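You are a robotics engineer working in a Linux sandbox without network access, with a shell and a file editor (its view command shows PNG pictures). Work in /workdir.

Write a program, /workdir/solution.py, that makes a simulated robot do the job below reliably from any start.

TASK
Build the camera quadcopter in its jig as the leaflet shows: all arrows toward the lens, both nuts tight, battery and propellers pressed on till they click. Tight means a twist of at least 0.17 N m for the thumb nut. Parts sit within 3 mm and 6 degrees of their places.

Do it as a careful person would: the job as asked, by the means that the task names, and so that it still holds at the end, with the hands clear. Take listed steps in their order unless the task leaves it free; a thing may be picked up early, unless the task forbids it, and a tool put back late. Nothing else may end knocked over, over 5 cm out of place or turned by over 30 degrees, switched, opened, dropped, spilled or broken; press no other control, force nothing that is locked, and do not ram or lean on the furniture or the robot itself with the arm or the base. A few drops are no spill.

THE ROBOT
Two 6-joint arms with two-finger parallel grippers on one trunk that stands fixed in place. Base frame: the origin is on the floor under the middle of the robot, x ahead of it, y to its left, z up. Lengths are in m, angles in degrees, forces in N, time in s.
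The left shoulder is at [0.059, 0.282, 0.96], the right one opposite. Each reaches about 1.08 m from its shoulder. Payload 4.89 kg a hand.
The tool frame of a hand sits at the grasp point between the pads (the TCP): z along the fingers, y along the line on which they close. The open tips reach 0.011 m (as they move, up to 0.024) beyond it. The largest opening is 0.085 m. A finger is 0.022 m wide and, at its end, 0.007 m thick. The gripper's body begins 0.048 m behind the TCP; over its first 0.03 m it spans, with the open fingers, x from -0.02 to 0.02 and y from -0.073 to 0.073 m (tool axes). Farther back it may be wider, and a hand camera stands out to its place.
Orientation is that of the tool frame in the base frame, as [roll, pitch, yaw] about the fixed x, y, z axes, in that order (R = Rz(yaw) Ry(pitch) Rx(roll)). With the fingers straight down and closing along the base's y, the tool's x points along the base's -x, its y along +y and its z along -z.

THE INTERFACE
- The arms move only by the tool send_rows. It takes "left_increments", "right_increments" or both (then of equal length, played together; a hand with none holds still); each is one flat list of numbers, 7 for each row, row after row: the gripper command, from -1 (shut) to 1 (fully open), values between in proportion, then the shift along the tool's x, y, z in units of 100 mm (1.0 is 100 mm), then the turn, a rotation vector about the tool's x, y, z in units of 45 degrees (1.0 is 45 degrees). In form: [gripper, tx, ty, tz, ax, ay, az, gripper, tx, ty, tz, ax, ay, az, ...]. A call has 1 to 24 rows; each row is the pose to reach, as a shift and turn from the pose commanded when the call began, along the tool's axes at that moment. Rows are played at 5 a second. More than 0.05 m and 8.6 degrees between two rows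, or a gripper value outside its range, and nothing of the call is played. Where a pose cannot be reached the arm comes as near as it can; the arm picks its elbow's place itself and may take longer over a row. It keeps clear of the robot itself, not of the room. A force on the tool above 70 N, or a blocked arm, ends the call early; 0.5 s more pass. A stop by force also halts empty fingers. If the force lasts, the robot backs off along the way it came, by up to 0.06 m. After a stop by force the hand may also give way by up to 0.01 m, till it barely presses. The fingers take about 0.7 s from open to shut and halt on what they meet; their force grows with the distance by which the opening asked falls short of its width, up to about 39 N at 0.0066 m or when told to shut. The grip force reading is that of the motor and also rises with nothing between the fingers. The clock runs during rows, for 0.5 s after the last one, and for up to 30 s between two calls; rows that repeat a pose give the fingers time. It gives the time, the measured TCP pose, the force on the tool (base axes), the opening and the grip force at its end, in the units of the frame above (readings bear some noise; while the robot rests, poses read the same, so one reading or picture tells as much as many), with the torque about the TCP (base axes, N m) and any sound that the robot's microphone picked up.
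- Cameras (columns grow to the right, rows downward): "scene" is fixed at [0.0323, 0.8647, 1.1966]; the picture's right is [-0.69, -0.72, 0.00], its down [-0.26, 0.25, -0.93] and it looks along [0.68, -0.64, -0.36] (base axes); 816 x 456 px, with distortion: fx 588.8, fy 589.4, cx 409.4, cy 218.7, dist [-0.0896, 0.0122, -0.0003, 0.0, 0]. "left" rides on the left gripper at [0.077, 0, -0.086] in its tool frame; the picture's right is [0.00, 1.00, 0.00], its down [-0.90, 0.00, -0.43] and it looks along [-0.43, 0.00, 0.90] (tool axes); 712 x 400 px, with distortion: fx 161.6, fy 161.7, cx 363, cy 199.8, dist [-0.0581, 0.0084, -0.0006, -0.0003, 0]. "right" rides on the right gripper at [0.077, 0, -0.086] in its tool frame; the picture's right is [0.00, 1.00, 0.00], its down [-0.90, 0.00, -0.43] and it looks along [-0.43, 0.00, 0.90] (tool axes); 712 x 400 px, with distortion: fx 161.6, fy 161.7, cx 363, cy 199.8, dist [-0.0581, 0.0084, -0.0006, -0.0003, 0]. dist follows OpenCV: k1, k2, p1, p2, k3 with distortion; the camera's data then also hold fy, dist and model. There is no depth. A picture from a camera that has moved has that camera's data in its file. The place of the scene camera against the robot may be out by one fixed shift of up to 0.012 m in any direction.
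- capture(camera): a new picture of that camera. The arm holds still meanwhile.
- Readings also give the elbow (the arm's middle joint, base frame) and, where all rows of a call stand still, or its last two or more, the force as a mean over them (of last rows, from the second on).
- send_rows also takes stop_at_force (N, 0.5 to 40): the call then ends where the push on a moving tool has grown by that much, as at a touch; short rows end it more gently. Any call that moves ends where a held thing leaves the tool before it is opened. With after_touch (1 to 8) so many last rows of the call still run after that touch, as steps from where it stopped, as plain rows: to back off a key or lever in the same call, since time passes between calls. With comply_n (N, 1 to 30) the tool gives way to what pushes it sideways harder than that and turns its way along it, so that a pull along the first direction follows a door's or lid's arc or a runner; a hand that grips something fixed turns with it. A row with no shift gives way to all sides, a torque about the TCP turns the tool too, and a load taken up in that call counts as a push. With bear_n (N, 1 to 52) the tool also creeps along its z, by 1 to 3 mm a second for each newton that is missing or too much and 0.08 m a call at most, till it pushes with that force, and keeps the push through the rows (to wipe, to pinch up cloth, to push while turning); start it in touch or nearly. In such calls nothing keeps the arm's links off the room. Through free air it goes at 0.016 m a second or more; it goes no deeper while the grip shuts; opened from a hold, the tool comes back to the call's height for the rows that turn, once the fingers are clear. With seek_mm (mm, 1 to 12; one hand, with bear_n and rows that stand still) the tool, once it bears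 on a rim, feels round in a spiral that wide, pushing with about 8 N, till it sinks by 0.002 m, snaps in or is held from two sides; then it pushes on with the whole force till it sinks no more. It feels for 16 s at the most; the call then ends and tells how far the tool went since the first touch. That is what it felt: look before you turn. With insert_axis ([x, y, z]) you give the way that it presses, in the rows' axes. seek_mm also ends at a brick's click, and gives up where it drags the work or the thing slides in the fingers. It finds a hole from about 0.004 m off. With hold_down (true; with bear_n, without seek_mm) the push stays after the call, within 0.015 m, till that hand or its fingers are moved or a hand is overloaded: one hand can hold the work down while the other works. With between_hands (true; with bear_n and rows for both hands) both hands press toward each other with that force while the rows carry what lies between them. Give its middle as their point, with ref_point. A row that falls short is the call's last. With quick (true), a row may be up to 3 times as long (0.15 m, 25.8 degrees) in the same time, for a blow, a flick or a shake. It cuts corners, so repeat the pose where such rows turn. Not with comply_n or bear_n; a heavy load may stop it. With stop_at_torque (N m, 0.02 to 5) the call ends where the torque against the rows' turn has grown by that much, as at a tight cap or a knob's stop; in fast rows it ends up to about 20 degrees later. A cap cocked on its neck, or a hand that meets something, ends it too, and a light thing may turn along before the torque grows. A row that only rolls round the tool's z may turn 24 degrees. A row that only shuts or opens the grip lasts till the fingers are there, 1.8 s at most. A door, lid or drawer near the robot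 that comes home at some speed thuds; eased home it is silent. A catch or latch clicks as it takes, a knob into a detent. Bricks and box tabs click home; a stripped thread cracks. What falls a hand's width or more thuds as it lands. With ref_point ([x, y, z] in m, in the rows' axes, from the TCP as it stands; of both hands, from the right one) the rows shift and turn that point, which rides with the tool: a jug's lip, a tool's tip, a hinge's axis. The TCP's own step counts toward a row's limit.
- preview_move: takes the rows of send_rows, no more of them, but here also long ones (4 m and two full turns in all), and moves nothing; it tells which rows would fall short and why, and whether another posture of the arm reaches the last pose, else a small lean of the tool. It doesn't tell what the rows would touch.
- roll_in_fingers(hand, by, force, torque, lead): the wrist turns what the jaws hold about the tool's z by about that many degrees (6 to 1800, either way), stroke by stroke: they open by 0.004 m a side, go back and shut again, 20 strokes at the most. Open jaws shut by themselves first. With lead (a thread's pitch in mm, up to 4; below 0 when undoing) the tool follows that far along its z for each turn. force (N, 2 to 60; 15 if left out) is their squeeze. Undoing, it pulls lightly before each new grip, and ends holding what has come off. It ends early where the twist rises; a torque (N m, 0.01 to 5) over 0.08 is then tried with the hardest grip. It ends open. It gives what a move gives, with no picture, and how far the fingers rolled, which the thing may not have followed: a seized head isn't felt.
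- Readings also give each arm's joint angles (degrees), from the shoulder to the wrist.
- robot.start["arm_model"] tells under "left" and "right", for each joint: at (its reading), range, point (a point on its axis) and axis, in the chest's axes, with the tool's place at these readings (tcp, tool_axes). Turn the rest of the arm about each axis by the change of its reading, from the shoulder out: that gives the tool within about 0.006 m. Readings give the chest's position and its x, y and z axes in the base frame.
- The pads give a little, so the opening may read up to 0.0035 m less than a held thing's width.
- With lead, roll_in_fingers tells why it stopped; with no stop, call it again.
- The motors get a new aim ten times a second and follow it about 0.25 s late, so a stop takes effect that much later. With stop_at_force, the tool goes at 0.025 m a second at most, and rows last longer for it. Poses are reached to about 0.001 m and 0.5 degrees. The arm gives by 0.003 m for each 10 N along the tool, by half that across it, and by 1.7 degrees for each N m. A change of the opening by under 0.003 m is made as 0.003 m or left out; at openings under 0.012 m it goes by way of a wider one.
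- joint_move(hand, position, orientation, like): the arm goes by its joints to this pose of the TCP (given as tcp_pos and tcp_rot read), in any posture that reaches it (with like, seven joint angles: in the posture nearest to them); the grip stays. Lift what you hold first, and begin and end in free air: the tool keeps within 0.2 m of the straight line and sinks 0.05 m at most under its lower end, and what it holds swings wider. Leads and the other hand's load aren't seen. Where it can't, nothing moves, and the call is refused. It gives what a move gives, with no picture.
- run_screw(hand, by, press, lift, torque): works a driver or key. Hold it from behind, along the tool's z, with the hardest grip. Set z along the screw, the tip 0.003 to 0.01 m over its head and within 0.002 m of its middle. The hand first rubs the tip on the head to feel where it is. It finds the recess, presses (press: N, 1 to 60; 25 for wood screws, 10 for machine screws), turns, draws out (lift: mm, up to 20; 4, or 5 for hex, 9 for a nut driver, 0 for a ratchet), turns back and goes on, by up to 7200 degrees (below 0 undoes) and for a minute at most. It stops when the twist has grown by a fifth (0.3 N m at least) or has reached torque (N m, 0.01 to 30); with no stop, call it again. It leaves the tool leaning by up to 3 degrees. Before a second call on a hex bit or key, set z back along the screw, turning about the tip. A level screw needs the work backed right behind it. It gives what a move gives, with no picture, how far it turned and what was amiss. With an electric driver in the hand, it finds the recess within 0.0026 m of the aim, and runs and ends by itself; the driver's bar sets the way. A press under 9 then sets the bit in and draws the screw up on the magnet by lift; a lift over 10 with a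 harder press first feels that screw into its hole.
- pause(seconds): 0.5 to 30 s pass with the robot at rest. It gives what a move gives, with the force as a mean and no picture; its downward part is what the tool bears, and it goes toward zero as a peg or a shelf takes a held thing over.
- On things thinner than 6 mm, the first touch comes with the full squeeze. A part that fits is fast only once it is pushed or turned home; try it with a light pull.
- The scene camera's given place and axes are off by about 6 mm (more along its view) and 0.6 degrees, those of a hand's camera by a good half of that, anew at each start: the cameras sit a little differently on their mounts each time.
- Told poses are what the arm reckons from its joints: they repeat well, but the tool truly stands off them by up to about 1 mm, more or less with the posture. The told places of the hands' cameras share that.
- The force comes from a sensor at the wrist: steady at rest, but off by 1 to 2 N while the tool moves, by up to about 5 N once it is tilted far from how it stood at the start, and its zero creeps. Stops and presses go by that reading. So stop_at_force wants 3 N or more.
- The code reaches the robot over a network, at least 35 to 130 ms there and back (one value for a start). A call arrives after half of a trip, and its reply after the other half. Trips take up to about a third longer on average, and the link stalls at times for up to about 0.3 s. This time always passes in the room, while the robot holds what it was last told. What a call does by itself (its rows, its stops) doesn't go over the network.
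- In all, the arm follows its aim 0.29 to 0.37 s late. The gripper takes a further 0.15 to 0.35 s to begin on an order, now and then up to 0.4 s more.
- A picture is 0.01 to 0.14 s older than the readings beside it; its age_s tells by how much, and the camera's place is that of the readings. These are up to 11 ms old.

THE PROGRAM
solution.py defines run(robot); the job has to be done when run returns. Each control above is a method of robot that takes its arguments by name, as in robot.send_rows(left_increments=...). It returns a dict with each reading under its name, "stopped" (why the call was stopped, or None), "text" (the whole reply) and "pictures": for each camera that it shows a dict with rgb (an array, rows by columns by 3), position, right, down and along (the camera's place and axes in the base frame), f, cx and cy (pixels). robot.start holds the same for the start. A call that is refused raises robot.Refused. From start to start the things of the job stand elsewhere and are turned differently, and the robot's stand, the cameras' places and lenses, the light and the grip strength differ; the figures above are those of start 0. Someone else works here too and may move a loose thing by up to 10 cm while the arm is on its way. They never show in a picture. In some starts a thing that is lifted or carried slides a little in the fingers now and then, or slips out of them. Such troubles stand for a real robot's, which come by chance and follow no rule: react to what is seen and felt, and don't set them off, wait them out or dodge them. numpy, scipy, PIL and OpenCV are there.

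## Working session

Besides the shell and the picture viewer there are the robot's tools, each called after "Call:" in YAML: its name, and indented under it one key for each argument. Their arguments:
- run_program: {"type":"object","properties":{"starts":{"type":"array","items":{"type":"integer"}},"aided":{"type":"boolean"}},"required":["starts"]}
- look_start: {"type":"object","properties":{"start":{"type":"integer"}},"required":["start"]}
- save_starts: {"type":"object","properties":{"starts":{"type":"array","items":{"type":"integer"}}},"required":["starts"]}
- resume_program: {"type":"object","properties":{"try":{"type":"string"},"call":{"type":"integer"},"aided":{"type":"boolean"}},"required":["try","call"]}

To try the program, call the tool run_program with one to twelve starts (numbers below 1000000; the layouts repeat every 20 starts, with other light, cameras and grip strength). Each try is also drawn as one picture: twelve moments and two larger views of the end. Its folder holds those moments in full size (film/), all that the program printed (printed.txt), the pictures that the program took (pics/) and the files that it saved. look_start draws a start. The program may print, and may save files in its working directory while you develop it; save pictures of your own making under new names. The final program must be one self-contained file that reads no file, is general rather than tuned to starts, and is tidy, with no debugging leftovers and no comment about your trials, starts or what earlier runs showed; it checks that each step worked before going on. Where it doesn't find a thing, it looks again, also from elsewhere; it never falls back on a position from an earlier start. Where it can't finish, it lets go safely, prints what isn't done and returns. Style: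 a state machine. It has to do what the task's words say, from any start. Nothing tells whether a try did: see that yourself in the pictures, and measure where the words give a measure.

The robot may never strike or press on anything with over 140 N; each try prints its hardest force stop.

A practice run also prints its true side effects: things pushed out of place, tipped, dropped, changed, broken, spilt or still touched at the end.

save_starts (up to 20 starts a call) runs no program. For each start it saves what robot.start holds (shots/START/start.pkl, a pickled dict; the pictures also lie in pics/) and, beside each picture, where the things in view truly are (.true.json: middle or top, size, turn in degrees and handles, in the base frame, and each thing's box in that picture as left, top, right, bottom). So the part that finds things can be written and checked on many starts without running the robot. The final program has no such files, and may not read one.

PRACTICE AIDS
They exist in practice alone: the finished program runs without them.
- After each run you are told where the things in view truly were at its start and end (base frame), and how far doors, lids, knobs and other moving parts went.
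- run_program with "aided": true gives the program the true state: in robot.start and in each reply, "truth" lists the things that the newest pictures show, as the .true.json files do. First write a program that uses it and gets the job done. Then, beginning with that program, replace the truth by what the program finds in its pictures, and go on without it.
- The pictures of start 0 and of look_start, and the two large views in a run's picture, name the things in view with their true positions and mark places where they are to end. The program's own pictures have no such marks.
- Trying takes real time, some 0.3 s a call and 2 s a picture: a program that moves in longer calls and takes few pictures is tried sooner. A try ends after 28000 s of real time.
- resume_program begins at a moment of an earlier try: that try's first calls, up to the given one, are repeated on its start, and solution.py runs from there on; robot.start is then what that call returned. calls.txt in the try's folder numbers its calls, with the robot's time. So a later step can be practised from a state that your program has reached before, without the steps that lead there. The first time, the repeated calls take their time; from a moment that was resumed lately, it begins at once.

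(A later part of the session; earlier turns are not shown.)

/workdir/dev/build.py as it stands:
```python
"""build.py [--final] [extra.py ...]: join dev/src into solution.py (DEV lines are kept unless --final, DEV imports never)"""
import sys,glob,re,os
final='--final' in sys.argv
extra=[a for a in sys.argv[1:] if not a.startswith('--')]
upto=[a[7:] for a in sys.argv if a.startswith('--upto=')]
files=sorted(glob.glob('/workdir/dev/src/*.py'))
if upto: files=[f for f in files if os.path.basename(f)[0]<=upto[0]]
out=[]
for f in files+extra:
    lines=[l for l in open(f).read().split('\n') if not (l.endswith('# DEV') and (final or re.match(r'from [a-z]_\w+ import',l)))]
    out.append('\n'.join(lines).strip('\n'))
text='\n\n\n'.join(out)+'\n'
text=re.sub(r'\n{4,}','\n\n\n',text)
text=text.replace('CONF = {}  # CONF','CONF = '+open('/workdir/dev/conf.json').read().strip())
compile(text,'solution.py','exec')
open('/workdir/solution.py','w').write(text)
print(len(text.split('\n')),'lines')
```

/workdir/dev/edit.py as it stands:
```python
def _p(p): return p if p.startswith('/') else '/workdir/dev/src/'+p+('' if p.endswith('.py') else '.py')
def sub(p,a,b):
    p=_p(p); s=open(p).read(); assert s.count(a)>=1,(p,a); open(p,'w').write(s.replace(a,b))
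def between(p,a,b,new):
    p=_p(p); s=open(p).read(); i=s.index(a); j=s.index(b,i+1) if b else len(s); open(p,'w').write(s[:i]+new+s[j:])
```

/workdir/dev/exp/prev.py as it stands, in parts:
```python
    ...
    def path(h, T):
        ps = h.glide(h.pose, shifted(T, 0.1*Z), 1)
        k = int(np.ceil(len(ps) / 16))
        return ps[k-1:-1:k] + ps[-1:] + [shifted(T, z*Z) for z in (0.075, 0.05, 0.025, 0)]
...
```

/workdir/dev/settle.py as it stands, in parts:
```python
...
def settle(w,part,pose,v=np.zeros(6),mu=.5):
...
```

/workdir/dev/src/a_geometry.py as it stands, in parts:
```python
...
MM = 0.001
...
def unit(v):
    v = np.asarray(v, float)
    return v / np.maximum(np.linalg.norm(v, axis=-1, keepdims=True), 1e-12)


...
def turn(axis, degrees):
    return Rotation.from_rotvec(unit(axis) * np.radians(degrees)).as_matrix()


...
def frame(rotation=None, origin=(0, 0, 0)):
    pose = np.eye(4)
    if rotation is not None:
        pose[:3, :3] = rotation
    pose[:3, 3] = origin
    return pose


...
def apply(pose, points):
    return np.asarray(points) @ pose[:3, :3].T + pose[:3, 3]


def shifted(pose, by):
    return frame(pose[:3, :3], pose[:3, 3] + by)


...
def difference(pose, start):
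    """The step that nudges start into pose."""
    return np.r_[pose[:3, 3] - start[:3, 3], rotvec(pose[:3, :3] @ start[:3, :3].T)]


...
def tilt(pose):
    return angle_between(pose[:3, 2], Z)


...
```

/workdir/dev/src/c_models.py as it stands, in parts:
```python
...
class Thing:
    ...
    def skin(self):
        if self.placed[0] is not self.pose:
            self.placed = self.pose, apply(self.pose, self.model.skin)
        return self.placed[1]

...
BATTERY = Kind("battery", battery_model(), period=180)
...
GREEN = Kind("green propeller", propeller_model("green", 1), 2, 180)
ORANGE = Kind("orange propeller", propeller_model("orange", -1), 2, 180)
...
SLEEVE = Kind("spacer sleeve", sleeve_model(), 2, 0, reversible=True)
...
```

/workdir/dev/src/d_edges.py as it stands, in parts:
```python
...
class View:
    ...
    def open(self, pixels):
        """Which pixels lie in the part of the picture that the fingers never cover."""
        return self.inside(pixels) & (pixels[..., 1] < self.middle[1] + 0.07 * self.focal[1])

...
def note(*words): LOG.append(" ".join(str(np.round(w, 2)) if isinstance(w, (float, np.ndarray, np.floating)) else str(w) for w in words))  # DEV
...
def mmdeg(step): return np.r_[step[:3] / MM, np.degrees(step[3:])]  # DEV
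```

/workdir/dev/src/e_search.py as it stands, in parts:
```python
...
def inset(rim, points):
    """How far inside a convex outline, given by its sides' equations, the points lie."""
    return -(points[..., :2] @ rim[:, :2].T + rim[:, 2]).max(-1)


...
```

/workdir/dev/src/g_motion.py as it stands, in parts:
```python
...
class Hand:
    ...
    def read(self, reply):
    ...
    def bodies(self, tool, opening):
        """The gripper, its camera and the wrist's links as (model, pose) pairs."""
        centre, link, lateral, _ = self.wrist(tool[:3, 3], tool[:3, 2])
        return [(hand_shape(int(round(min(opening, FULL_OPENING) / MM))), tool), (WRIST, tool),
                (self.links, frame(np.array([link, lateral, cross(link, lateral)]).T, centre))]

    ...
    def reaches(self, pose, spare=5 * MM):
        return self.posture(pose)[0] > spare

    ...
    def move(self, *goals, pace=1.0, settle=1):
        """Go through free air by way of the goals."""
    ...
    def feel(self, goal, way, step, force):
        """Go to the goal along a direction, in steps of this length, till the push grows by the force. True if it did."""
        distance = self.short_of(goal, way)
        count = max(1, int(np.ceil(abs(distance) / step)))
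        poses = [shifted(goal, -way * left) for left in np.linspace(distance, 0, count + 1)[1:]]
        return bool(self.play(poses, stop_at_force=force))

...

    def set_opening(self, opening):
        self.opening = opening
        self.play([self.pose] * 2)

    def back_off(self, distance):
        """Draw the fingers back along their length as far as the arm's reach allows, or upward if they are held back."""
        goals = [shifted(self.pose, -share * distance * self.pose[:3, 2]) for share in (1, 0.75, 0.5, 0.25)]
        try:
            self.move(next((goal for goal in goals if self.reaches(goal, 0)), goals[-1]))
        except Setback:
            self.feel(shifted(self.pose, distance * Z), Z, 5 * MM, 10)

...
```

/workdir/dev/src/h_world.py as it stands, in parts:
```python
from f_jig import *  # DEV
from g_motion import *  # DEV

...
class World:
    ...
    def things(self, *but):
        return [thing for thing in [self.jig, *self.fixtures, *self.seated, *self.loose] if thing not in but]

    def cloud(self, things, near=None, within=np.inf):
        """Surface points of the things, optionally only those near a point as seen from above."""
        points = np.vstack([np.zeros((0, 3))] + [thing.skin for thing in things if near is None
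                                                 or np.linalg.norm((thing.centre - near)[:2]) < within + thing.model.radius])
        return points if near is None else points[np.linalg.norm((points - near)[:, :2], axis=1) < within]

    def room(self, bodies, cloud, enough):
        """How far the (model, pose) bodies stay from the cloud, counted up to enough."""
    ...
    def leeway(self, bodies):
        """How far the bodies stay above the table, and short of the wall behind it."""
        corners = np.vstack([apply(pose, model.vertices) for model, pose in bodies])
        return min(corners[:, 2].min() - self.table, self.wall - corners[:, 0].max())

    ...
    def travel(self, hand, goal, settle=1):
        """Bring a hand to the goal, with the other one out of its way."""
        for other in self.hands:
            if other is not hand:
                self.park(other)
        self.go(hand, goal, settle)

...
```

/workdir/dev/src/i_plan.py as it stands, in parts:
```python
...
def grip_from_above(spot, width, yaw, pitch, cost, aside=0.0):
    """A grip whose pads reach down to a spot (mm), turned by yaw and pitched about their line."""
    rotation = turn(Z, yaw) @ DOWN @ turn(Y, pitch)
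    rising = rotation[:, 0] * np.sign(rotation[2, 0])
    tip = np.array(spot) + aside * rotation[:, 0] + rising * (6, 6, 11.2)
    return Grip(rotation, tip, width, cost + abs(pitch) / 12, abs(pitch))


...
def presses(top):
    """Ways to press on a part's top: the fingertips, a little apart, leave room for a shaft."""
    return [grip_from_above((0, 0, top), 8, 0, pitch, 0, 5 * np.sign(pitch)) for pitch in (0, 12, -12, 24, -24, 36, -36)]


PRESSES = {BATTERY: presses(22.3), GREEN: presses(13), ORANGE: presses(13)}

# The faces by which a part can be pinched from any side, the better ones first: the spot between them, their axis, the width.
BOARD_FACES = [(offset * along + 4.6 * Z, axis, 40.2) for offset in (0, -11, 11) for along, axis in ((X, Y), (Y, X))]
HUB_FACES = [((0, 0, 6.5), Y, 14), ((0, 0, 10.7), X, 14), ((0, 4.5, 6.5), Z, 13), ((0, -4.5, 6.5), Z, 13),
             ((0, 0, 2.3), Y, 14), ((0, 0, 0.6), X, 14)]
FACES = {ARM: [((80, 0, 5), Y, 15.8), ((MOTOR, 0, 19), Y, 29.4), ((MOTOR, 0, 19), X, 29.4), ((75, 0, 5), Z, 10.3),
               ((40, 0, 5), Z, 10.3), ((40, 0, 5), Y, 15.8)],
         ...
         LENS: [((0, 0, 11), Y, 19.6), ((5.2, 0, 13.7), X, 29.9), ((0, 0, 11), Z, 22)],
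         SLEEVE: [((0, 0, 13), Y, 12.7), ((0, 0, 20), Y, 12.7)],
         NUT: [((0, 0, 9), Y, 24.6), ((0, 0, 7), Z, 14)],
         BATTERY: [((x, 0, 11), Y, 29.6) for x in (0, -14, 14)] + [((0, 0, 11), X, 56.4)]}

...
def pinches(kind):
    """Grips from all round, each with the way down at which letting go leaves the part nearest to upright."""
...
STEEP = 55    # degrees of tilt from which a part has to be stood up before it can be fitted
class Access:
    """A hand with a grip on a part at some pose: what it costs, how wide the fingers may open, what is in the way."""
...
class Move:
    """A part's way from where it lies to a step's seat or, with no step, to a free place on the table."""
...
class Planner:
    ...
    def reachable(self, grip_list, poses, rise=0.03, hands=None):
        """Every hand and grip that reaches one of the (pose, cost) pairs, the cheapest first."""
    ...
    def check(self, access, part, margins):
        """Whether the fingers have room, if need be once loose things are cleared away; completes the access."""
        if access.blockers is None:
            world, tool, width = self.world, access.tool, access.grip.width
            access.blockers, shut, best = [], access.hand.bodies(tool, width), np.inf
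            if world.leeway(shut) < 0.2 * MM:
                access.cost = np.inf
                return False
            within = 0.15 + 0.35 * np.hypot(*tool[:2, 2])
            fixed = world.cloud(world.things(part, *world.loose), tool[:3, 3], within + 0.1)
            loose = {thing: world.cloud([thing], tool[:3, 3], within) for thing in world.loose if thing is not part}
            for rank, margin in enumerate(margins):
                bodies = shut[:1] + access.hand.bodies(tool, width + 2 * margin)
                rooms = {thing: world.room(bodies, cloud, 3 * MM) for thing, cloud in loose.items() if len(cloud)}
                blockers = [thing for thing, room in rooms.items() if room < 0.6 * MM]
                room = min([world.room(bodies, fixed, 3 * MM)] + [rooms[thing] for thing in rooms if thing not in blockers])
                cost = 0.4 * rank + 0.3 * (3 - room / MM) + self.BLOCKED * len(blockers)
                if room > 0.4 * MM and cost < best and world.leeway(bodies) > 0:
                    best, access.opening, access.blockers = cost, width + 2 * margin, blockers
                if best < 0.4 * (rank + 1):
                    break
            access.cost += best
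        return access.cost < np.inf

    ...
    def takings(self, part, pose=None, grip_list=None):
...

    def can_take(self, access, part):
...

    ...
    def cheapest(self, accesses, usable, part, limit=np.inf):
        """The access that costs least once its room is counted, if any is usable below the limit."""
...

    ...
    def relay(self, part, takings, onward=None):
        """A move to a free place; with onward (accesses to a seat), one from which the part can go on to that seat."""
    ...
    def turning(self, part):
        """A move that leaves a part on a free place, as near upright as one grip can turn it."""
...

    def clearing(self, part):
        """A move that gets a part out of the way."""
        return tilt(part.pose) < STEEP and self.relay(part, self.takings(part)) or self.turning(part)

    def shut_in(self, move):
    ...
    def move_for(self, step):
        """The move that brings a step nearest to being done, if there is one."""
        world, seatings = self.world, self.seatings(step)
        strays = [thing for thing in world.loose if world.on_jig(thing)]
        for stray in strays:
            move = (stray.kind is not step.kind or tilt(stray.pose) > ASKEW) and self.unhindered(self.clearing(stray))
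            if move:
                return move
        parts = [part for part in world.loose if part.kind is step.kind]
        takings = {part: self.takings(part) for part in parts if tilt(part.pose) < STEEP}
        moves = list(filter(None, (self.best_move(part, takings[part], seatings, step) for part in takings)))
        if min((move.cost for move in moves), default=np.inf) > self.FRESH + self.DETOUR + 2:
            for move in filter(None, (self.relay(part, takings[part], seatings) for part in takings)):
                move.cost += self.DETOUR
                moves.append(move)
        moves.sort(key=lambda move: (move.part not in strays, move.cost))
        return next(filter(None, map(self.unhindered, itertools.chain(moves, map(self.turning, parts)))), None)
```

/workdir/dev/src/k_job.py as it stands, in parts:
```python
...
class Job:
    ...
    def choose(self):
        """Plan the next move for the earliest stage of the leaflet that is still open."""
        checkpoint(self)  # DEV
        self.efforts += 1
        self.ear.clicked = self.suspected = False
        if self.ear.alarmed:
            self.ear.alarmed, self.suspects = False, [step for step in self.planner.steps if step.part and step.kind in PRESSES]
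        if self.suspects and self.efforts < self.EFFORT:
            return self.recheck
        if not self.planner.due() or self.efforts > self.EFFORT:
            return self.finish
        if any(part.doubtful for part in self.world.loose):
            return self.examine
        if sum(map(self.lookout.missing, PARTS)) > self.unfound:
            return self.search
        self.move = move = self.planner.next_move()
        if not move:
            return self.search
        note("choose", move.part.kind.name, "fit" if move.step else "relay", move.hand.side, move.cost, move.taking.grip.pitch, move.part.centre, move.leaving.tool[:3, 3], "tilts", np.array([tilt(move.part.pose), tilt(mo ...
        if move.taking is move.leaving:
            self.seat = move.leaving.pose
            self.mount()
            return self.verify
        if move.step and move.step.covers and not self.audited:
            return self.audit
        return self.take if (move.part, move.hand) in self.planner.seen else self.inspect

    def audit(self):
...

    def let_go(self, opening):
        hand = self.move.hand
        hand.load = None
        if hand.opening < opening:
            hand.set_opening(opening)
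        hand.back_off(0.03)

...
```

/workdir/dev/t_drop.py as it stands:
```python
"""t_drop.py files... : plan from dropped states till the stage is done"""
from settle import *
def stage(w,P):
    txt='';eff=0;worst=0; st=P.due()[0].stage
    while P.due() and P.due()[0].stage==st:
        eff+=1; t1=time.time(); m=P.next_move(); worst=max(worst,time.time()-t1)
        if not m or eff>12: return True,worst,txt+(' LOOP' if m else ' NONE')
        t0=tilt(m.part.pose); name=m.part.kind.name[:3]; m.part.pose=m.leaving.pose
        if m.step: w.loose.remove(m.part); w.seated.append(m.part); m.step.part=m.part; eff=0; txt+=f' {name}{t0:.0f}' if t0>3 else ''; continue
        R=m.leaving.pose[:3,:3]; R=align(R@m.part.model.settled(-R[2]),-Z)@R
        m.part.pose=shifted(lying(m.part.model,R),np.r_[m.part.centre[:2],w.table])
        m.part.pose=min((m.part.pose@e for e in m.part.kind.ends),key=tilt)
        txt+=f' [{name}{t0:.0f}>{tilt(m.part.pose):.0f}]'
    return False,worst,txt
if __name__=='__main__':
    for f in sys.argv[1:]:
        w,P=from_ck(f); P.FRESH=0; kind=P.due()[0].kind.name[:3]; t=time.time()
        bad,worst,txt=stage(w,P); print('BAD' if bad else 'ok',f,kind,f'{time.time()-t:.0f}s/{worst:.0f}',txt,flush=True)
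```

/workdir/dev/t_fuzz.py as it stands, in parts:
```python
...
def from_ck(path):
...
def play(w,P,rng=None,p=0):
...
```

View /tmp/a.png

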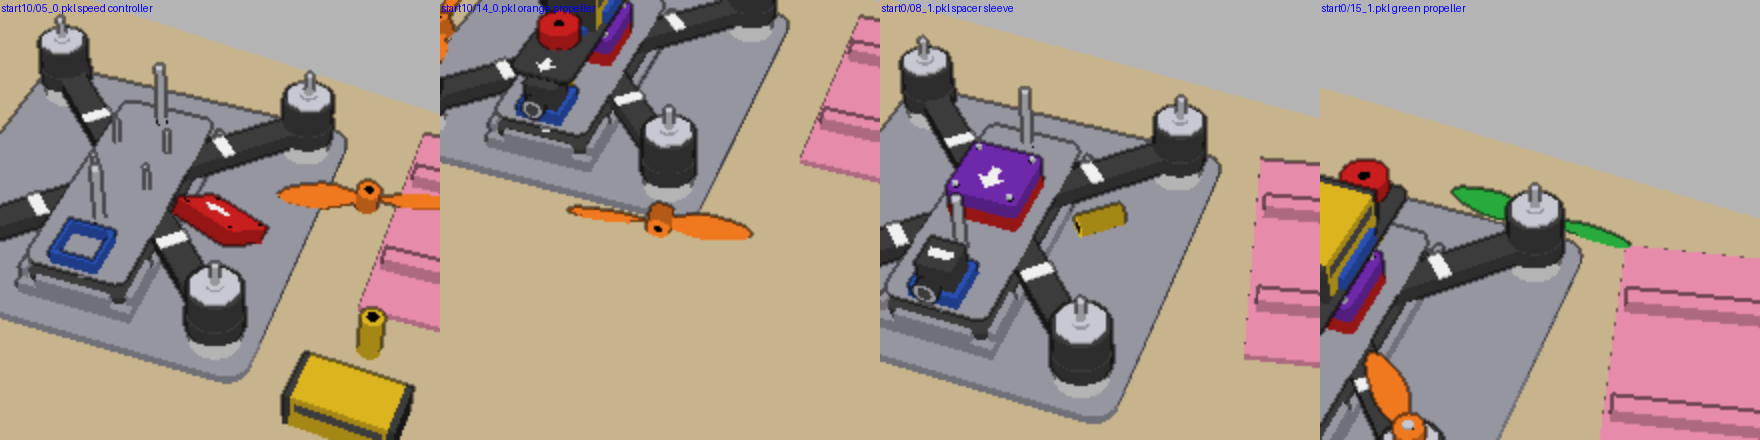

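```bash
sleep 570; cat /tmp/d0.txt /tmp/d1.txt | wc -l; grep -h -v "^ok" /tmp/d0.txt /tmp/d1.txt | cut -c1-200
```

```text
210
BAD /tmp/dr/start10/05_0.pkl spe 76s/76  NONE
BAD /tmp/dr/start10/14_0.pkl ora 45s/16  ora14 gre18 NONE
BAD /tmp/dr/start11/08_0.pkl spa 778s/319  [spa73>0] NONE
BAD /tmp/dr/start0/08_1.pkl spa 447s/303  NONE
BAD /tmp/dr/start0/15_1.pkl gre 29s/16  NONE
```

```bash
sleep 570; cat /tmp/d0.txt /tmp/d1.txt | wc -l; grep -h -v "^ok" /tmp/d0.txt /tmp/d1.txt | cut -c1-200 | wc -l
```

```text
289
8
```

```bash
cd /workdir/dev; grep -h -v "^ok" /tmp/d0.txt /tmp/d1.txt | cut -c1-200; cat /tmp/d0.txt /tmp/d1.txt | awk '{split($4,a,"s/"); if (a[2]>60) print}' | grep ^ok | cut -c1-150;  cat /tmp/d0.txt /tmp/d1.txt | awk '{n=gsub(/\[/,"["); c[n]++} END {for (k in c) print k, c[k]}'; cat > /tmp/a.py <<'E'
import sys; sys.path[:0]=['/workdir/dev']
from t_drop import *
w,P=from_ck('/tmp/dr/start0/08_1.pkl'); P.FRESH=0
part=[t for t in w.loose if t.kind is SLEEVE and tilt(t.pose)>80][0]
t=time.time()
T=P.takings(part,grip_list=pinches(SLEEVE)); print(len(pinches(SLEEVE)),len(T),len(part.kind.twins))
ok=[a for a in T[::23] if P.can_take(a,part)]; print(len(ok),time.time()-t)
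E
OMP_NUM_THREADS=1 python /tmp/a.py
```

```text
BAD /tmp/dr/start10/05_0.pkl spe 76s/76  NONE
BAD /tmp/dr/start10/14_0.pkl ora 45s/16  ora14 gre18 NONE
BAD /tmp/dr/start11/08_0.pkl spa 778s/319  [spa73>0] NONE
BAD /tmp/dr/start11/16_0.pkl ora 326s/208  NONE
BAD /tmp/dr/start12/12_0.pkl thu 174s/174  NONE
BAD /tmp/dr/start0/08_1.pkl spa 447s/303  NONE
BAD /tmp/dr/start0/15_1.pkl gre 29s/16  NONE
BAD /tmp/dr/start15/14_1.pkl ora 776s/370  gre6 NONE
ok /tmp/dr/start15/08_1.pkl spa 73s/73  [spa53>0]
0 184
1 89
2 15
3 2
1392 14364 36
0 12.005541563034058
```

```bash
cd /workdir/dev; pkill -f t_drop.py; cat /tmp/d0.txt /tmp/d1.txt > /tmp/d_done.txt; python - <<'E'
s=open('t_drop.py').read()
s=s.replace("""        bad,worst,txt=stage(w,P);""","""        signal.alarm(LIMIT)
        try: bad,worst,txt=stage(w,P)
        except TimeoutError: bad,worst,txt=True,0,'SLOW'
        signal.alarm(0);""")
s=s.replace("if __name__","import signal,os\ndef _h(*a): raise TimeoutError\nsignal.signal(signal.SIGALRM,_h); LIMIT=int(os.environ.get('LIMIT',40))\nif __name__")
open('t_drop.py','w').write(s)
E
ls /tmp/dr/start*/*.pkl | grep -v -F -f <(cut -d' ' -f2 /tmp/d_done.txt) > /tmp/todo.txt; export OMP_NUM_THREADS=1 OPENBLAS_NUM_THREADS=1
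nohup nice python t_drop.py $(grep _0.pkl /tmp/todo.txt) > /tmp/d0.txt 2>&1 &
nohup nice python t_drop.py $(grep _1.pkl /tmp/todo.txt) > /tmp/d1.txt 2>&1 &
cd /workdir; cat > dev/exp/rim.py <<'E'
def pre(job):
    w = job.world
    w.rim = ConvexHull(np.array([apply(w.jig.pose, (x, y, 0))[:2] for x in (-.49, .23) for y in (-.595, .595)])).equations
E
echo '{"stop":8,"resume":"/workdir/runs/041_start222/ck280.pkl"}' > dev/conf.json; python dev/build.py dev/exp/harness.py dev/exp/rim.py
```

```text
2675 lines
```

Call:
resume_program:
  try: "041_start222"
  call: 280

```text
start 222: the program ran to its end; ended at 571 s after 48 calls; force stops 0; side effects: none; picture: runs/042_start222/film.png
truly, at the start (base frame, m): motor arm middle [0.569, 0.168, 0.762], turned 26.0 degrees; motor arm middle [0.608, 0.393, 0.762], turned -177.0 degrees; motor arm middle [0.5, 0.241, 0.762], turned -1.0 degrees; motor arm middle [0.471, 0.366, 0.762], turned -68.0 degrees; clamp plate middle [0.647, -0.445, 0.752], turned 135.0 degrees; speed controller middle [0.796, -0.32, 0.744], turned 67.0 degrees; flight controller middle [0.864, -0.381, 0.744], turned 71.0 degrees; flight camera middle [0.51, -0.082, 0.751], turned 7.0 degrees; spacer sleeve middle [0.781, -0.406, 0.753], turned -137.0 degrees; spacer sleeve middle [0.495, -0.226, 0.753], turned 71.0 degrees; top deck middle [0.668, -0.324, 0.758], turned -87.0 degrees; green propeller middle [0.62, 0.054, 0.752], turned 40.0 degrees; orange propeller middle [0.761, 0.254, 0.754], turned 37.0 degrees; green propeller middle [0.769, -0.005, 0.746], turned -111.0 degrees; orange propeller middle [0.692, -0.168, 0.746], turned 6.0 degrees; thumb nut middle [0.44, 0.016, 0.747], turned -97.0 degrees
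truly, at the end (base frame, m): motor arm middle [0.679, -0.002, 0.78], turned 45.0 degrees; motor arm middle [0.58, -0.099, 0.78], turned -136.0 degrees; motor arm middle [0.678, -0.1, 0.78], turned -46.0 degrees; motor arm middle [0.581, 0.0, 0.78], turned 134.0 degrees; clamp plate middle [0.617, -0.051, 0.78], turned -90.0 degrees; speed controller middle [0.629, -0.051, 0.777], turned -89.0 degrees; flight controller middle [0.629, -0.051, 0.786], turned -89.0 degrees; flight camera middle [0.558, -0.051, 0.783], turned -89.0 degrees; spacer sleeve middle [0.781, -0.406, 0.753], turned -137.0 degrees; spacer sleeve middle [0.495, -0.226, 0.753], turned 71.0 degrees; top deck middle [0.668, -0.324, 0.758], turned -87.0 degrees; green propeller middle [0.62, 0.054, 0.752], turned 40.0 degrees; orange propeller middle [0.761, 0.254, 0.754], turned 37.0 degrees; green propeller middle [0.769, -0.005, 0.746], turned -111.0 degrees; orange propeller middle [0.46, -0.15, 0.746], turned 88.0 degrees; thumb nut middle [0.44, 0.016, 0.747], turned -97.0 degrees
real 71 cpu 10 seated 8
```

```bash
cd /workdir; grep -v "^   >" runs/042_start222/log.txt | cut -c1-170 | head -24; echo '{"stop":5,"resume":"/workdir/runs/041_start226/ck219.pkl"}' > dev/conf.json; python dev/build.py dev/exp/harness.py
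```

```text
== choose t=468 call=280 cpu=0
CHECKPOINT 280 seated 7
choose flight controller fit right 3.13 0 [ 0.86 -0.38  0.74] [ 0.63 -0.05  0.8 ] tilts [0. 0. 0. 0.]
== inspect t=468 call=280 cpu=1
remeasure flight controller 2 [0.0, 0.01, 0.0, 0.0] [-0.97  3.04 -4.61  6.96 -1.24 92.69] 6.32
== choose t=487 call=292 cpu=3
CHECKPOINT 292 seated 7
== examine t=487 call=292 cpu=3
rummage flight controller [(2.78, 0.68, 1168, 0), (2.78, 0.68, 1168, 0), (2.78, 0.68, 1168, 0), (2.78, 0.68, 1168, 0)]
examined flight controller [ 955.75 -345.2   744.17] 0.0 0.68 5
== choose t=510 call=302 cpu=8
CHECKPOINT 302 seated 7
choose flight controller fit right 3.66 0 [ 0.96 -0.35  0.74] [ 0.63 -0.05  0.8 ] tilts [0. 0. 0. 0.]
== inspect t=510 call=302 cpu=8
remeasure flight controller 2 [0.67, 0.53, 0.56, 0.52] [-0.11  0.06  0.   -0.    0.    0.11] 0.0
grounded 0.0
== choose t=528 call=307 cpu=9
choose flight controller fit right 1.66 0 [ 0.96 -0.35  0.74] [ 0.63 -0.05  0.8 ] tilts [0. 0. 0. 0.]
== take t=528 call=307 cpu=9
down [-0.34 -0.55 -0.58 -0.19  0.06  0.11] [-0.3  0.2  0. ]
shut 40.8 40.2 [ 0.2 -0.4  0.3] 32.0
hold [-0.12  0.15 -0.04  0.   -0.    0.03] sight [-0.19  0.17 -0.18 -0.    0.02  0.04] 0.61
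== aim t=546 call=313 cpu=9
lag [-1.44  0.03 -1.58] [ 0.   -0.   -0.16] [ 0.3 -0.5  0.3]
2670 lines
```

Call:
resume_program:
  try: "041_start226"
  call: 219

```text
start 226: the program ran to its end; ended at 388 s after 41 calls; force stops 0; side effects: none; picture: runs/043_start226/film.png
truly, at the start (base frame, m): motor arm middle [0.857, 0.037, 0.762], turned 82.0 degrees; motor arm middle [0.67, 0.248, 0.762], turned -13.0 degrees; motor arm middle [0.648, 0.114, 0.762], turned -169.0 degrees; motor arm middle [0.799, 0.451, 0.762], turned 163.0 degrees; clamp plate middle [0.759, -0.344, 0.752], turned -90.0 degrees; speed controller middle [0.653, -0.471, 0.744], turned 136.0 degrees; flight controller middle [0.54, -0.147, 0.744], turned -64.0 degrees; flight camera middle [0.607, -0.032, 0.751], turned 41.0 degrees; spacer sleeve middle [0.504, -0.36, 0.753], turned -78.0 degrees; spacer sleeve middle [0.763, -0.177, 0.757], turned -117.0 degrees; top deck middle [0.76, -0.259, 0.758], turned -84.0 degrees; green propeller middle [0.684, 0.407, 0.746], turned -97.0 degrees; orange propeller middle [0.57, 0.44, 0.746], turned -13.0 degrees; green propeller middle [0.905, 0.287, 0.746], turned -144.0 degrees; orange propeller middle [0.716, 0.186, 0.748], turned 167.0 degrees; thumb nut middle [0.67, -0.495, 0.751], turned 13.0 degrees
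truly, at the end (base frame, m): motor arm middle [0.779, 0.049, 0.78], turned 44.0 degrees; motor arm middle [0.779, -0.049, 0.78], turned -45.0 degrees; motor arm middle [0.682, 0.049, 0.78], turned 134.0 degrees; motor arm middle [0.682, -0.049, 0.78], turned -135.0 degrees; clamp plate middle [0.718, 0.0, 0.78], turned -89.0 degrees; speed controller middle [0.653, -0.471, 0.744], turned 136.0 degrees; flight controller middle [0.54, -0.147, 0.744], turned -64.0 degrees; flight camera middle [0.607, -0.032, 0.751], turned 41.0 degrees; spacer sleeve middle [0.504, -0.36, 0.753], turned -78.0 degrees; spacer sleeve middle [0.763, -0.177, 0.757], turned -117.0 degrees; top deck middle [0.761, -0.259, 0.758], turned -85.0 degrees; green propeller middle [0.684, 0.407, 0.746], turned -97.0 degrees; orange propeller middle [0.57, 0.44, 0.746], turned -13.0 degrees; green propeller middle [0.905, 0.287, 0.746], turned -144.0 degrees; orange propeller middle [0.716, 0.186, 0.748], turned 167.0 degrees; thumb nut middle [0.67, -0.495, 0.751], turned 13.0 degrees
real 60 cpu 5 seated 5
```

```bash
cd /workdir/dev; sleep 420; cat /tmp/d0.txt /tmp/d1.txt | wc -l; grep -h -v "^ok" /tmp/d0.txt /tmp/d1.txt | cut -c1-100; python t_why.py $(grep -h "^BAD" /tmp/d_done.txt /tmp/d0.txt /tmp/d1.txt | cut -d' ' -f2 | grep -v "10/05\|10/14\|start0/" | head -16)
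```

```text
430
BAD /tmp/dr/start15/11_0.pkl thu 40s/0 SLOW
BAD /tmp/dr/start17/08_0.pkl spa 40s/0 SLOW
BAD /tmp/dr/start18/11_0.pkl thu 40s/0 SLOW
BAD /tmp/dr/start18/16_0.pkl ora 40s/0 SLOW
BAD /tmp/dr/start18/17_0.pkl gre 40s/0 SLOW
BAD /tmp/dr/start19/13_0.pkl bat 26s/26  NONE
BAD /tmp/dr/start3/09_0.pkl spa 40s/0 SLOW
BAD /tmp/dr/start3/15_0.pkl gre 40s/0 SLOW
BAD /tmp/dr/start4/15_0.pkl gre 40s/0 SLOW
BAD /tmp/dr/start5/10_0.pkl top 8s/8  NONE
BAD /tmp/dr/start7/08_0.pkl spa 40s/0 SLOW
BAD /tmp/dr/start16/09_1.pkl spa 40s/0 SLOW
BAD /tmp/dr/start18/15_1.pkl gre 26s/12  NONE
BAD /tmp/dr/start19/06_1.pkl fli 23s/23  NONE
BAD /tmp/dr/start19/08_1.pkl spa 40s/0 SLOW
BAD /tmp/dr/start19/11_1.pkl thu 40s/0 SLOW
BAD /tmp/dr/start3/13_1.pkl bat 32s/32  NONE
BAD /tmp/dr/start4/09_1.pkl spa 40s/0 SLOW
BAD /tmp/dr/start5/06_1.pkl fli 29s/29  NONE
BAD /tmp/dr/start6/09_1.pkl spa 40s/0 SLOW
BAD /tmp/dr/start7/11_1.pkl thu 40s/0 SLOW
BAD /tmp/dr/start7/15_1.pkl gre 14s/6  [gre96>0] NONE
BAD /tmp/dr/start8/07_1.pkl fli 40s/0 SLOW
/tmp/dr/start11/08_0.pkl spacer sleeve [ 803. -112.  751.] jig [779. -50. 739.] 90
/tmp/dr/start11/16_0.pkl orange propeller [853.  -1. 765.] jig [779. -50. 739.] 123
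/tmp/dr/start12/12_0.pkl thumb nut [645. -44. 754.] jig [729.   0. 739.] 13
/tmp/dr/start15/14_1.pkl orange propeller [557.  93. 767.] jig [629.  49. 739.] 50
/tmp/dr/start15/11_0.pkl thumb nut [ 519. -111.  746.] jig [629.  49. 739.] 0
/tmp/dr/start17/08_0.pkl spacer sleeve [700.  60. 752.] jig [630. 100. 739.] 90
/tmp/dr/start18/11_0.pkl thumb nut [748.  96. 753.] jig [830.  50. 740.] 180
/tmp/dr/start18/16_0.pkl orange propeller [926. 143. 753.] jig [830.  50. 740.] 90
/tmp/dr/start18/17_0.pkl green propeller [887.  86. 769.] jig [830.  50. 740.] 136
/tmp/dr/start19/13_0.pkl battery [818.  28. 761.] jig [830. 100. 740.] 90
/tmp/dr/start3/09_0.pkl spacer sleeve [547.  52. 752.] jig [629. 100. 740.] 90
/tmp/dr/start3/15_0.pkl green propeller [682. 177. 765.] jig [629. 100. 740.] 142
/tmp/dr/start4/15_0.pkl green propeller [857.  46. 772.] jig [779. 100. 740.] 135
/tmp/dr/start5/10_0.pkl top deck [810. -37. 753.] jig [780. 100. 740.] 27
/tmp/dr/start7/08_0.pkl spacer sleeve [798.  15. 777.] jig [829.  -1. 740.] 90
/tmp/dr/start16/09_1.pkl spacer sleeve [690. -25. 778.] jig [729.  -1. 740.] 90
```

View /tmp/a.png

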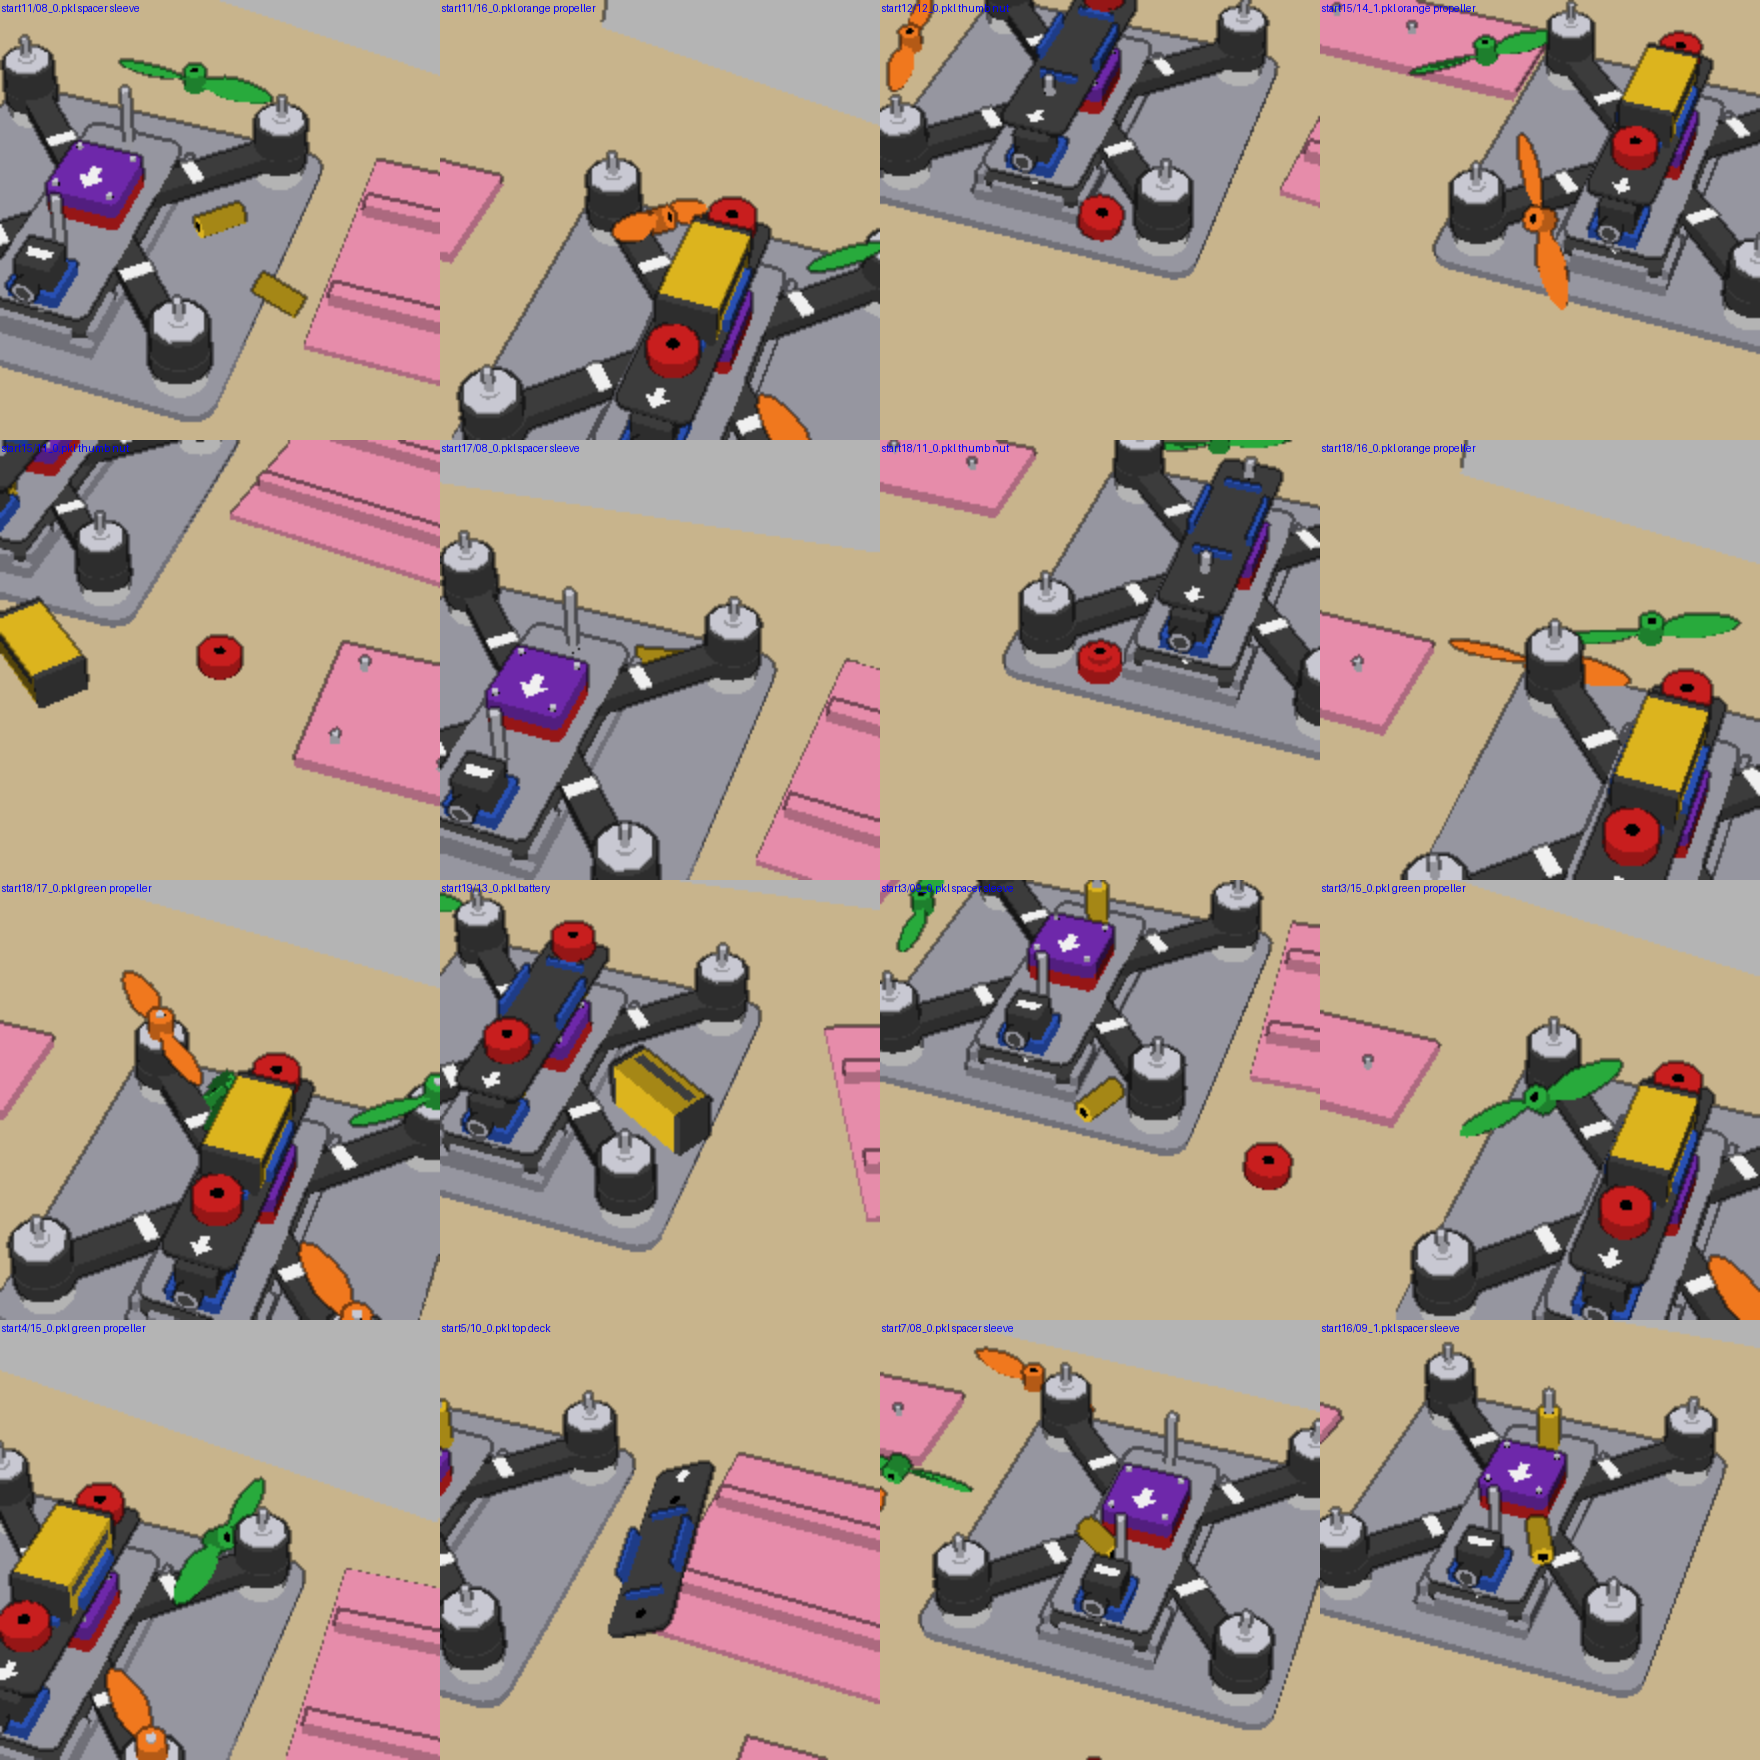

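```bash
cd /workdir/dev; cat /tmp/d_done.txt /tmp/d0.txt /tmp/d1.txt > /tmp/d_base.txt; grep ^BAD /tmp/d_base.txt | cut -d' ' -f2 > /tmp/bad.txt; wc -l /tmp/bad.txt; cat > /tmp/e.py <<'E'
import sys; sys.path[:0]=['/workdir/dev']
from edit import *
sub('i_plan','''((0, 0, 2.3), Y, 14), ((0, 0, 0.6), X, 14)]
''','''((0, 0, 2.3), Y, 14), ((0, 0, 0.6), X, 14), ((25, 0, 5), Y, 15.8), ((25, 0, 5), Z, 4.5), ((43, 0, 5), Z, 2)]
''')
sub('i_plan','''SLEEVE: [((0, 0, 13), Y, 12.7), ((0, 0, 20), Y, 12.7)],''','''SLEEVE: [((0, 0, 13), Y, 12.7), ((0, 0, 20), Y, 12.7), ((0, 0, 13.15), Z, 26.3)],''')
sub('i_plan','''+ [((0, 0, 11), X, 56.4)]}''','''+ [((0, 0, 11), X, 56.4), ((0, 0, 11.3), Z, 22.7), ((14, 0, 11.3), Z, 22.7)]}''')
sub('i_plan','''            access.blockers, shut, best = [], access.hand.bodies(tool, width), np.inf
            if world.leeway(shut) < 0.2 * MM:
                access.cost = np.inf
                return False
            within = 0.15 + 0.35 * np.hypot(*tool[:2, 2])
            fixed = world.cloud(world.things(part, *world.loose), tool[:3, 3], within + 0.1)
''','''            access.blockers, shut, best = [], access.hand.bodies(tool, width), np.inf
            standing, within = world.things(part, *world.loose), 0.15 + 0.35 * np.hypot(*tool[:2, 2])
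            if world.leeway(shut) < 0.2 * MM or world.room(shut[:1], world.cloud(standing, tool[:3, 3], 0.04), MM) < 0.4 * MM:
                access.cost = np.inf
                return False
            fixed = world.cloud(standing, tool[:3, 3], within + 0.1)
''')
E
python /tmp/e.py; export OMP_NUM_THREADS=1 OPENBLAS_NUM_THREADS=1 LIMIT=60; (python t_drop.py $(sed -n '1~2p' /tmp/bad.txt) > /tmp/e0.txt 2>&1 &); timeout 570 python t_drop.py $(sed -n '2~2p' /tmp/bad.txt) > /tmp/e1.txt 2>&1; cat /tmp/e0.txt /tmp/e1.txt | sort | cut -c1-120
```

```text
31 /tmp/bad.txt
BAD /tmp/dr/start10/05_0.pkl spe 10s/10  NONE
BAD /tmp/dr/start12/12_0.pkl thu 13s/13  NONE
BAD /tmp/dr/start15/11_0.pkl thu 12s/12  NONE
BAD /tmp/dr/start17/08_0.pkl spa 60s/0 SLOW
BAD /tmp/dr/start18/11_0.pkl thu 34s/17  [thu0>0] NONE
BAD /tmp/dr/start19/06_1.pkl fli 4s/4  NONE
BAD /tmp/dr/start3/09_0.pkl spa 54s/54  NONE
BAD /tmp/dr/start5/10_0.pkl top 7s/7  NONE
BAD /tmp/dr/start7/15_1.pkl gre 2s/1  [gre96>0] NONE
ok /tmp/dr/start0/08_1.pkl spa 19s/19  [spa90>90] [spa90>0]
ok /tmp/dr/start0/15_1.pkl gre 6s/6  [gre87>0]
ok /tmp/dr/start10/14_0.pkl ora 8s/8  [ora85>0] ora14 gre18
ok /tmp/dr/start11/08_0.pkl spa 8s/5  [spa90>90] [spa90>0] [spa73>0]
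ok /tmp/dr/start11/16_0.pkl ora 3s/3  [ora123>0]
ok /tmp/dr/start15/14_1.pkl ora 8s/8  [ora50>0] [gre6>0]
ok /tmp/dr/start16/09_1.pkl spa 7s/7  [spa90>0]
ok /tmp/dr/start18/16_0.pkl ora 1s/1  [ora90>0]
ok /tmp/dr/start18/17_0.pkl gre 6s/6  [gre136>0]
ok /tmp/dr/start19/11_1.pkl thu 7s/6  [thu159>180] [thu180>90] [thu90>0]
ok /tmp/dr/start19/13_0.pkl bat 10s/10  [bat90>0]
ok /tmp/dr/start3/15_0.pkl gre 11s/11  [gre142>0]
ok /tmp/dr/start4/09_1.pkl spa 13s/12  [spa90>90] [spa90>0]
ok /tmp/dr/start4/15_0.pkl gre 2s/2  [gre135>0]
ok /tmp/dr/start6/09_1.pkl spa 13s/13  [spa0>0]
```

```bash
cd /workdir/dev; cat /tmp/e0.txt /tmp/e1.txt | sort | cut -c1-120 | grep -c .; cat > /tmp/e.py <<'E'
import sys; sys.path[:0]=['/workdir/dev']
from edit import *
sub('i_plan','''PRESSES = {BATTERY: presses(22.3), GREEN: presses(13), ORANGE: presses(13)}
''','''PRESSES = {BATTERY: presses(22.3), GREEN: presses(13), ORANGE: presses(13)}
DRAGS = [grip_from_above((0, 0, 0), 0, yaw, pitch, 0, 3 * np.sign(pitch)) for yaw in range(0, 360, 30) for pitch in (0, 15, -15, 30, -30)]
''')
sub('i_plan','''    def clearing(self, part):
        """A move that gets a part out of the way."""
        return tilt(part.pose) < STEEP and self.relay(part, self.takings(part)) or self.turning(part)
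''','''    def ways_out(self, part):
        """Level shifts that would bring a part into the open without running it into anything, the best first."""
        world, ways = self.world, []
        cloud = world.cloud(world.things(part), part.centre, part.model.radius + 0.08)
        cloud = cloud[cloud[:, 2] > part.skin[:, 2].min() + 2 * MM]
        for yaw in range(0, 360, 15):
            shifts = np.outer(np.arange(0, 0.06, 0.004), turn(Z, yaw) @ X)
            rooms = np.array([world.room([(part.model, shifted(part.pose, shift))], cloud, 0.02) for shift in shifts])
            passable = np.logical_and.accumulate((rooms > min(rooms[0], 0) - MM) & (inset(world.rim, part.centre + shifts) > 0.02))
            gains = (rooms - rooms[0] - 0.1 * np.linalg.norm(shifts, axis=1)) * passable
            ways += [(gains.max(), shifts[gains.argmax()])] * int(gains.max() > 2 * MM)
        return [shift for _, shift in sorted(ways, key=lambda way: -way[0])]

    def dragging(self, part):
        """A move that draws a part into the open, with the shut fingertips on its top."""
        def clear_way(access, part):
            stations = [Access(access.hand, access.grip, shifted(access.pose, share * shift - MM * Z), 0) for share in np.linspace(0, 1, 9)]
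            return all(access.hand.reaches(station.tool) and self.check(station, part, [MM]) and not station.blockers for station in stations)

        for shift in self.ways_out(part)[:8]:
            offsets, way = (part.skin - part.centre)[:, :2], unit(shift[:2])
            spots = [share * (offsets @ way).max() * way for share in (0, 0.4, 0.75)]
            tops = [part.skin[(part.skin[:, 2] - 1.5 * np.linalg.norm(offsets - spot, axis=1)).argmax()] for spot in spots]
            taking = self.cheapest(self.reachable(DRAGS, [(frame(origin=top), rank) for rank, top in enumerate(tops)]), clear_way, part)
            if taking:
                leaving = Access(taking.hand, taking.grip, shifted(part.pose, shift), 0)
                taking.opening, taking.blockers, leaving.blockers = 0.0, [], []
                return Move(part, taking.cost, taking, leaving)
        return None

    def clearing(self, part):
        """A move that gets a part out of the way."""
        return tilt(part.pose) < STEEP and self.relay(part, self.takings(part)) or self.turning(part) or self.dragging(part)
''')
sub('i_plan','''        return next(filter(None, map(self.unhindered, itertools.chain(moves, map(self.turning, parts)))), None)''',
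'''        moves = itertools.chain(moves, map(self.turning, parts), map(self.dragging, parts))
        return next(filter(None, map(self.unhindered, moves)), None)''')
sub('k_job','''        return self.take if (move.part, move.hand) in self.planner.seen else self.inspect
''','''        if (move.part, move.hand) not in self.planner.seen:
            return self.inspect
        return self.drag if move.taking.grip in DRAGS else self.take
''')
sub('k_job','''    def let_go(self, opening):''','''    def drag(self):
        """Draw a part that can't be gripped where it lies into the open, with the fingertips on its top."""
        hand, part, start = self.move.hand, self.move.part, self.move.taking.tool
        shift = self.move.leaving.pose[:3, 3] - part.pose[:3, 3]
        self.audited, part.doubtful, hand.opening = False, True, 0
        self.world.travel(hand, shifted(start, 0.02 * Z), settle=2)
        if hand.feel(shifted(start, -8 * MM * Z), -Z, 1.5 * MM, 3):
            note("touched", mmdeg(difference(hand.pose, start)), hand.force, shift / MM)  # DEV
            for _ in range(int(np.linalg.norm(shift) / 0.012) + 1):
                hand.wipe(0.012 * unit(shift))
                note("wiped", mmdeg(difference(hand.pose, start)), hand.force)  # DEV
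                if np.linalg.norm(hand.force[:2]) > 8:
                    break
            part.pose = shifted(part.pose, (hand.pose - start)[:3, 3] * [1, 1, 0])
        hand.back_off(0.03)
        return self.choose

    def let_go(self, opening):''')
sub('g_motion','''    def set_opening(self, opening):''','''    def wipe(self, shift):
        """Go by a level shift while bearing down lightly."""
        self.play([shifted(self.pose, share * shift) for share in np.linspace(0, 1, 7)], bear_n=4, insert_axis=(-self.pose[2, :3]).tolist())

    def set_opening(self, opening):''')
E
python /tmp/e.py; python - <<'E'
s=open('t_drop.py').read()
s=s.replace("m.part.pose=m.leaving.pose\n","m.part.pose=m.leaving.pose\n        if m.taking.grip in DRAGS:\n            T=settle(w,m.part,shifted(m.part.pose,MM*Z)); m.part.pose=min((T@e for e in m.part.kind.ends),key=tilt); txt+=f' <{name}{t0:.0f}>{tilt(m.part.pose):.0f} lean{180-tilt(m.taking.tool):.0f}>'; continue\n")
open('t_drop.py','w').write(s)
E
pkill -f t_drop; export OMP_NUM_THREADS=1 OPENBLAS_NUM_THREADS=1 LIMIT=150; grep -v -F -f <(grep -h ^ok /tmp/e0.txt /tmp/e1.txt | cut -d' ' -f2) /tmp/bad.txt > /tmp/bad2.txt; (python t_drop.py $(sed -n '1~2p' /tmp/bad2.txt) > /tmp/f0.txt 2>&1 &); timeout 570 python t_drop.py $(sed -n '2~2p' /tmp/bad2.txt) > /tmp/f1.txt 2>&1; sleep 30; cat /tmp/f0.txt /tmp/f1.txt | sort | cut -c1-160; wc -l /tmp/bad2.txt
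```

```text
31
ok /tmp/dr/start10/05_0.pkl spe 9s/9  <spe35>13 lean0> spe13
ok /tmp/dr/start12/12_0.pkl thu 15s/15  <thu13>0 lean0>
ok /tmp/dr/start15/11_0.pkl thu 14s/14  <thu0>0 lean0>
ok /tmp/dr/start17/08_0.pkl spa 35s/33  <spa90>90 lean0> [spa90>0]
ok /tmp/dr/start18/11_0.pkl thu 10s/9  <thu180>180 lean0> [thu0>0] [thu180>90] [thu90>0]
ok /tmp/dr/start19/06_1.pkl fli 3s/3  <fli90>90 lean0> [fli90>0]
ok /tmp/dr/start3/09_0.pkl spa 28s/27  <spa90>90 lean0> [spa90>0]
ok /tmp/dr/start5/06_1.pkl fli 4s/3  <fli90>90 lean0> [fli90>0]
ok /tmp/dr/start5/10_0.pkl top 9s/8  <top27>5 lean0> [top5>0]
ok /tmp/dr/start7/08_0.pkl spa 50s/49  <spa90>90 lean0> [spa90>0]
ok /tmp/dr/start7/15_1.pkl gre 11s/6  [gre96>0] <gre47>0 lean30>
ok /tmp/dr/start8/07_1.pkl fli 8s/8  <fli38>0 lean0>
12 /tmp/bad2.txt
```

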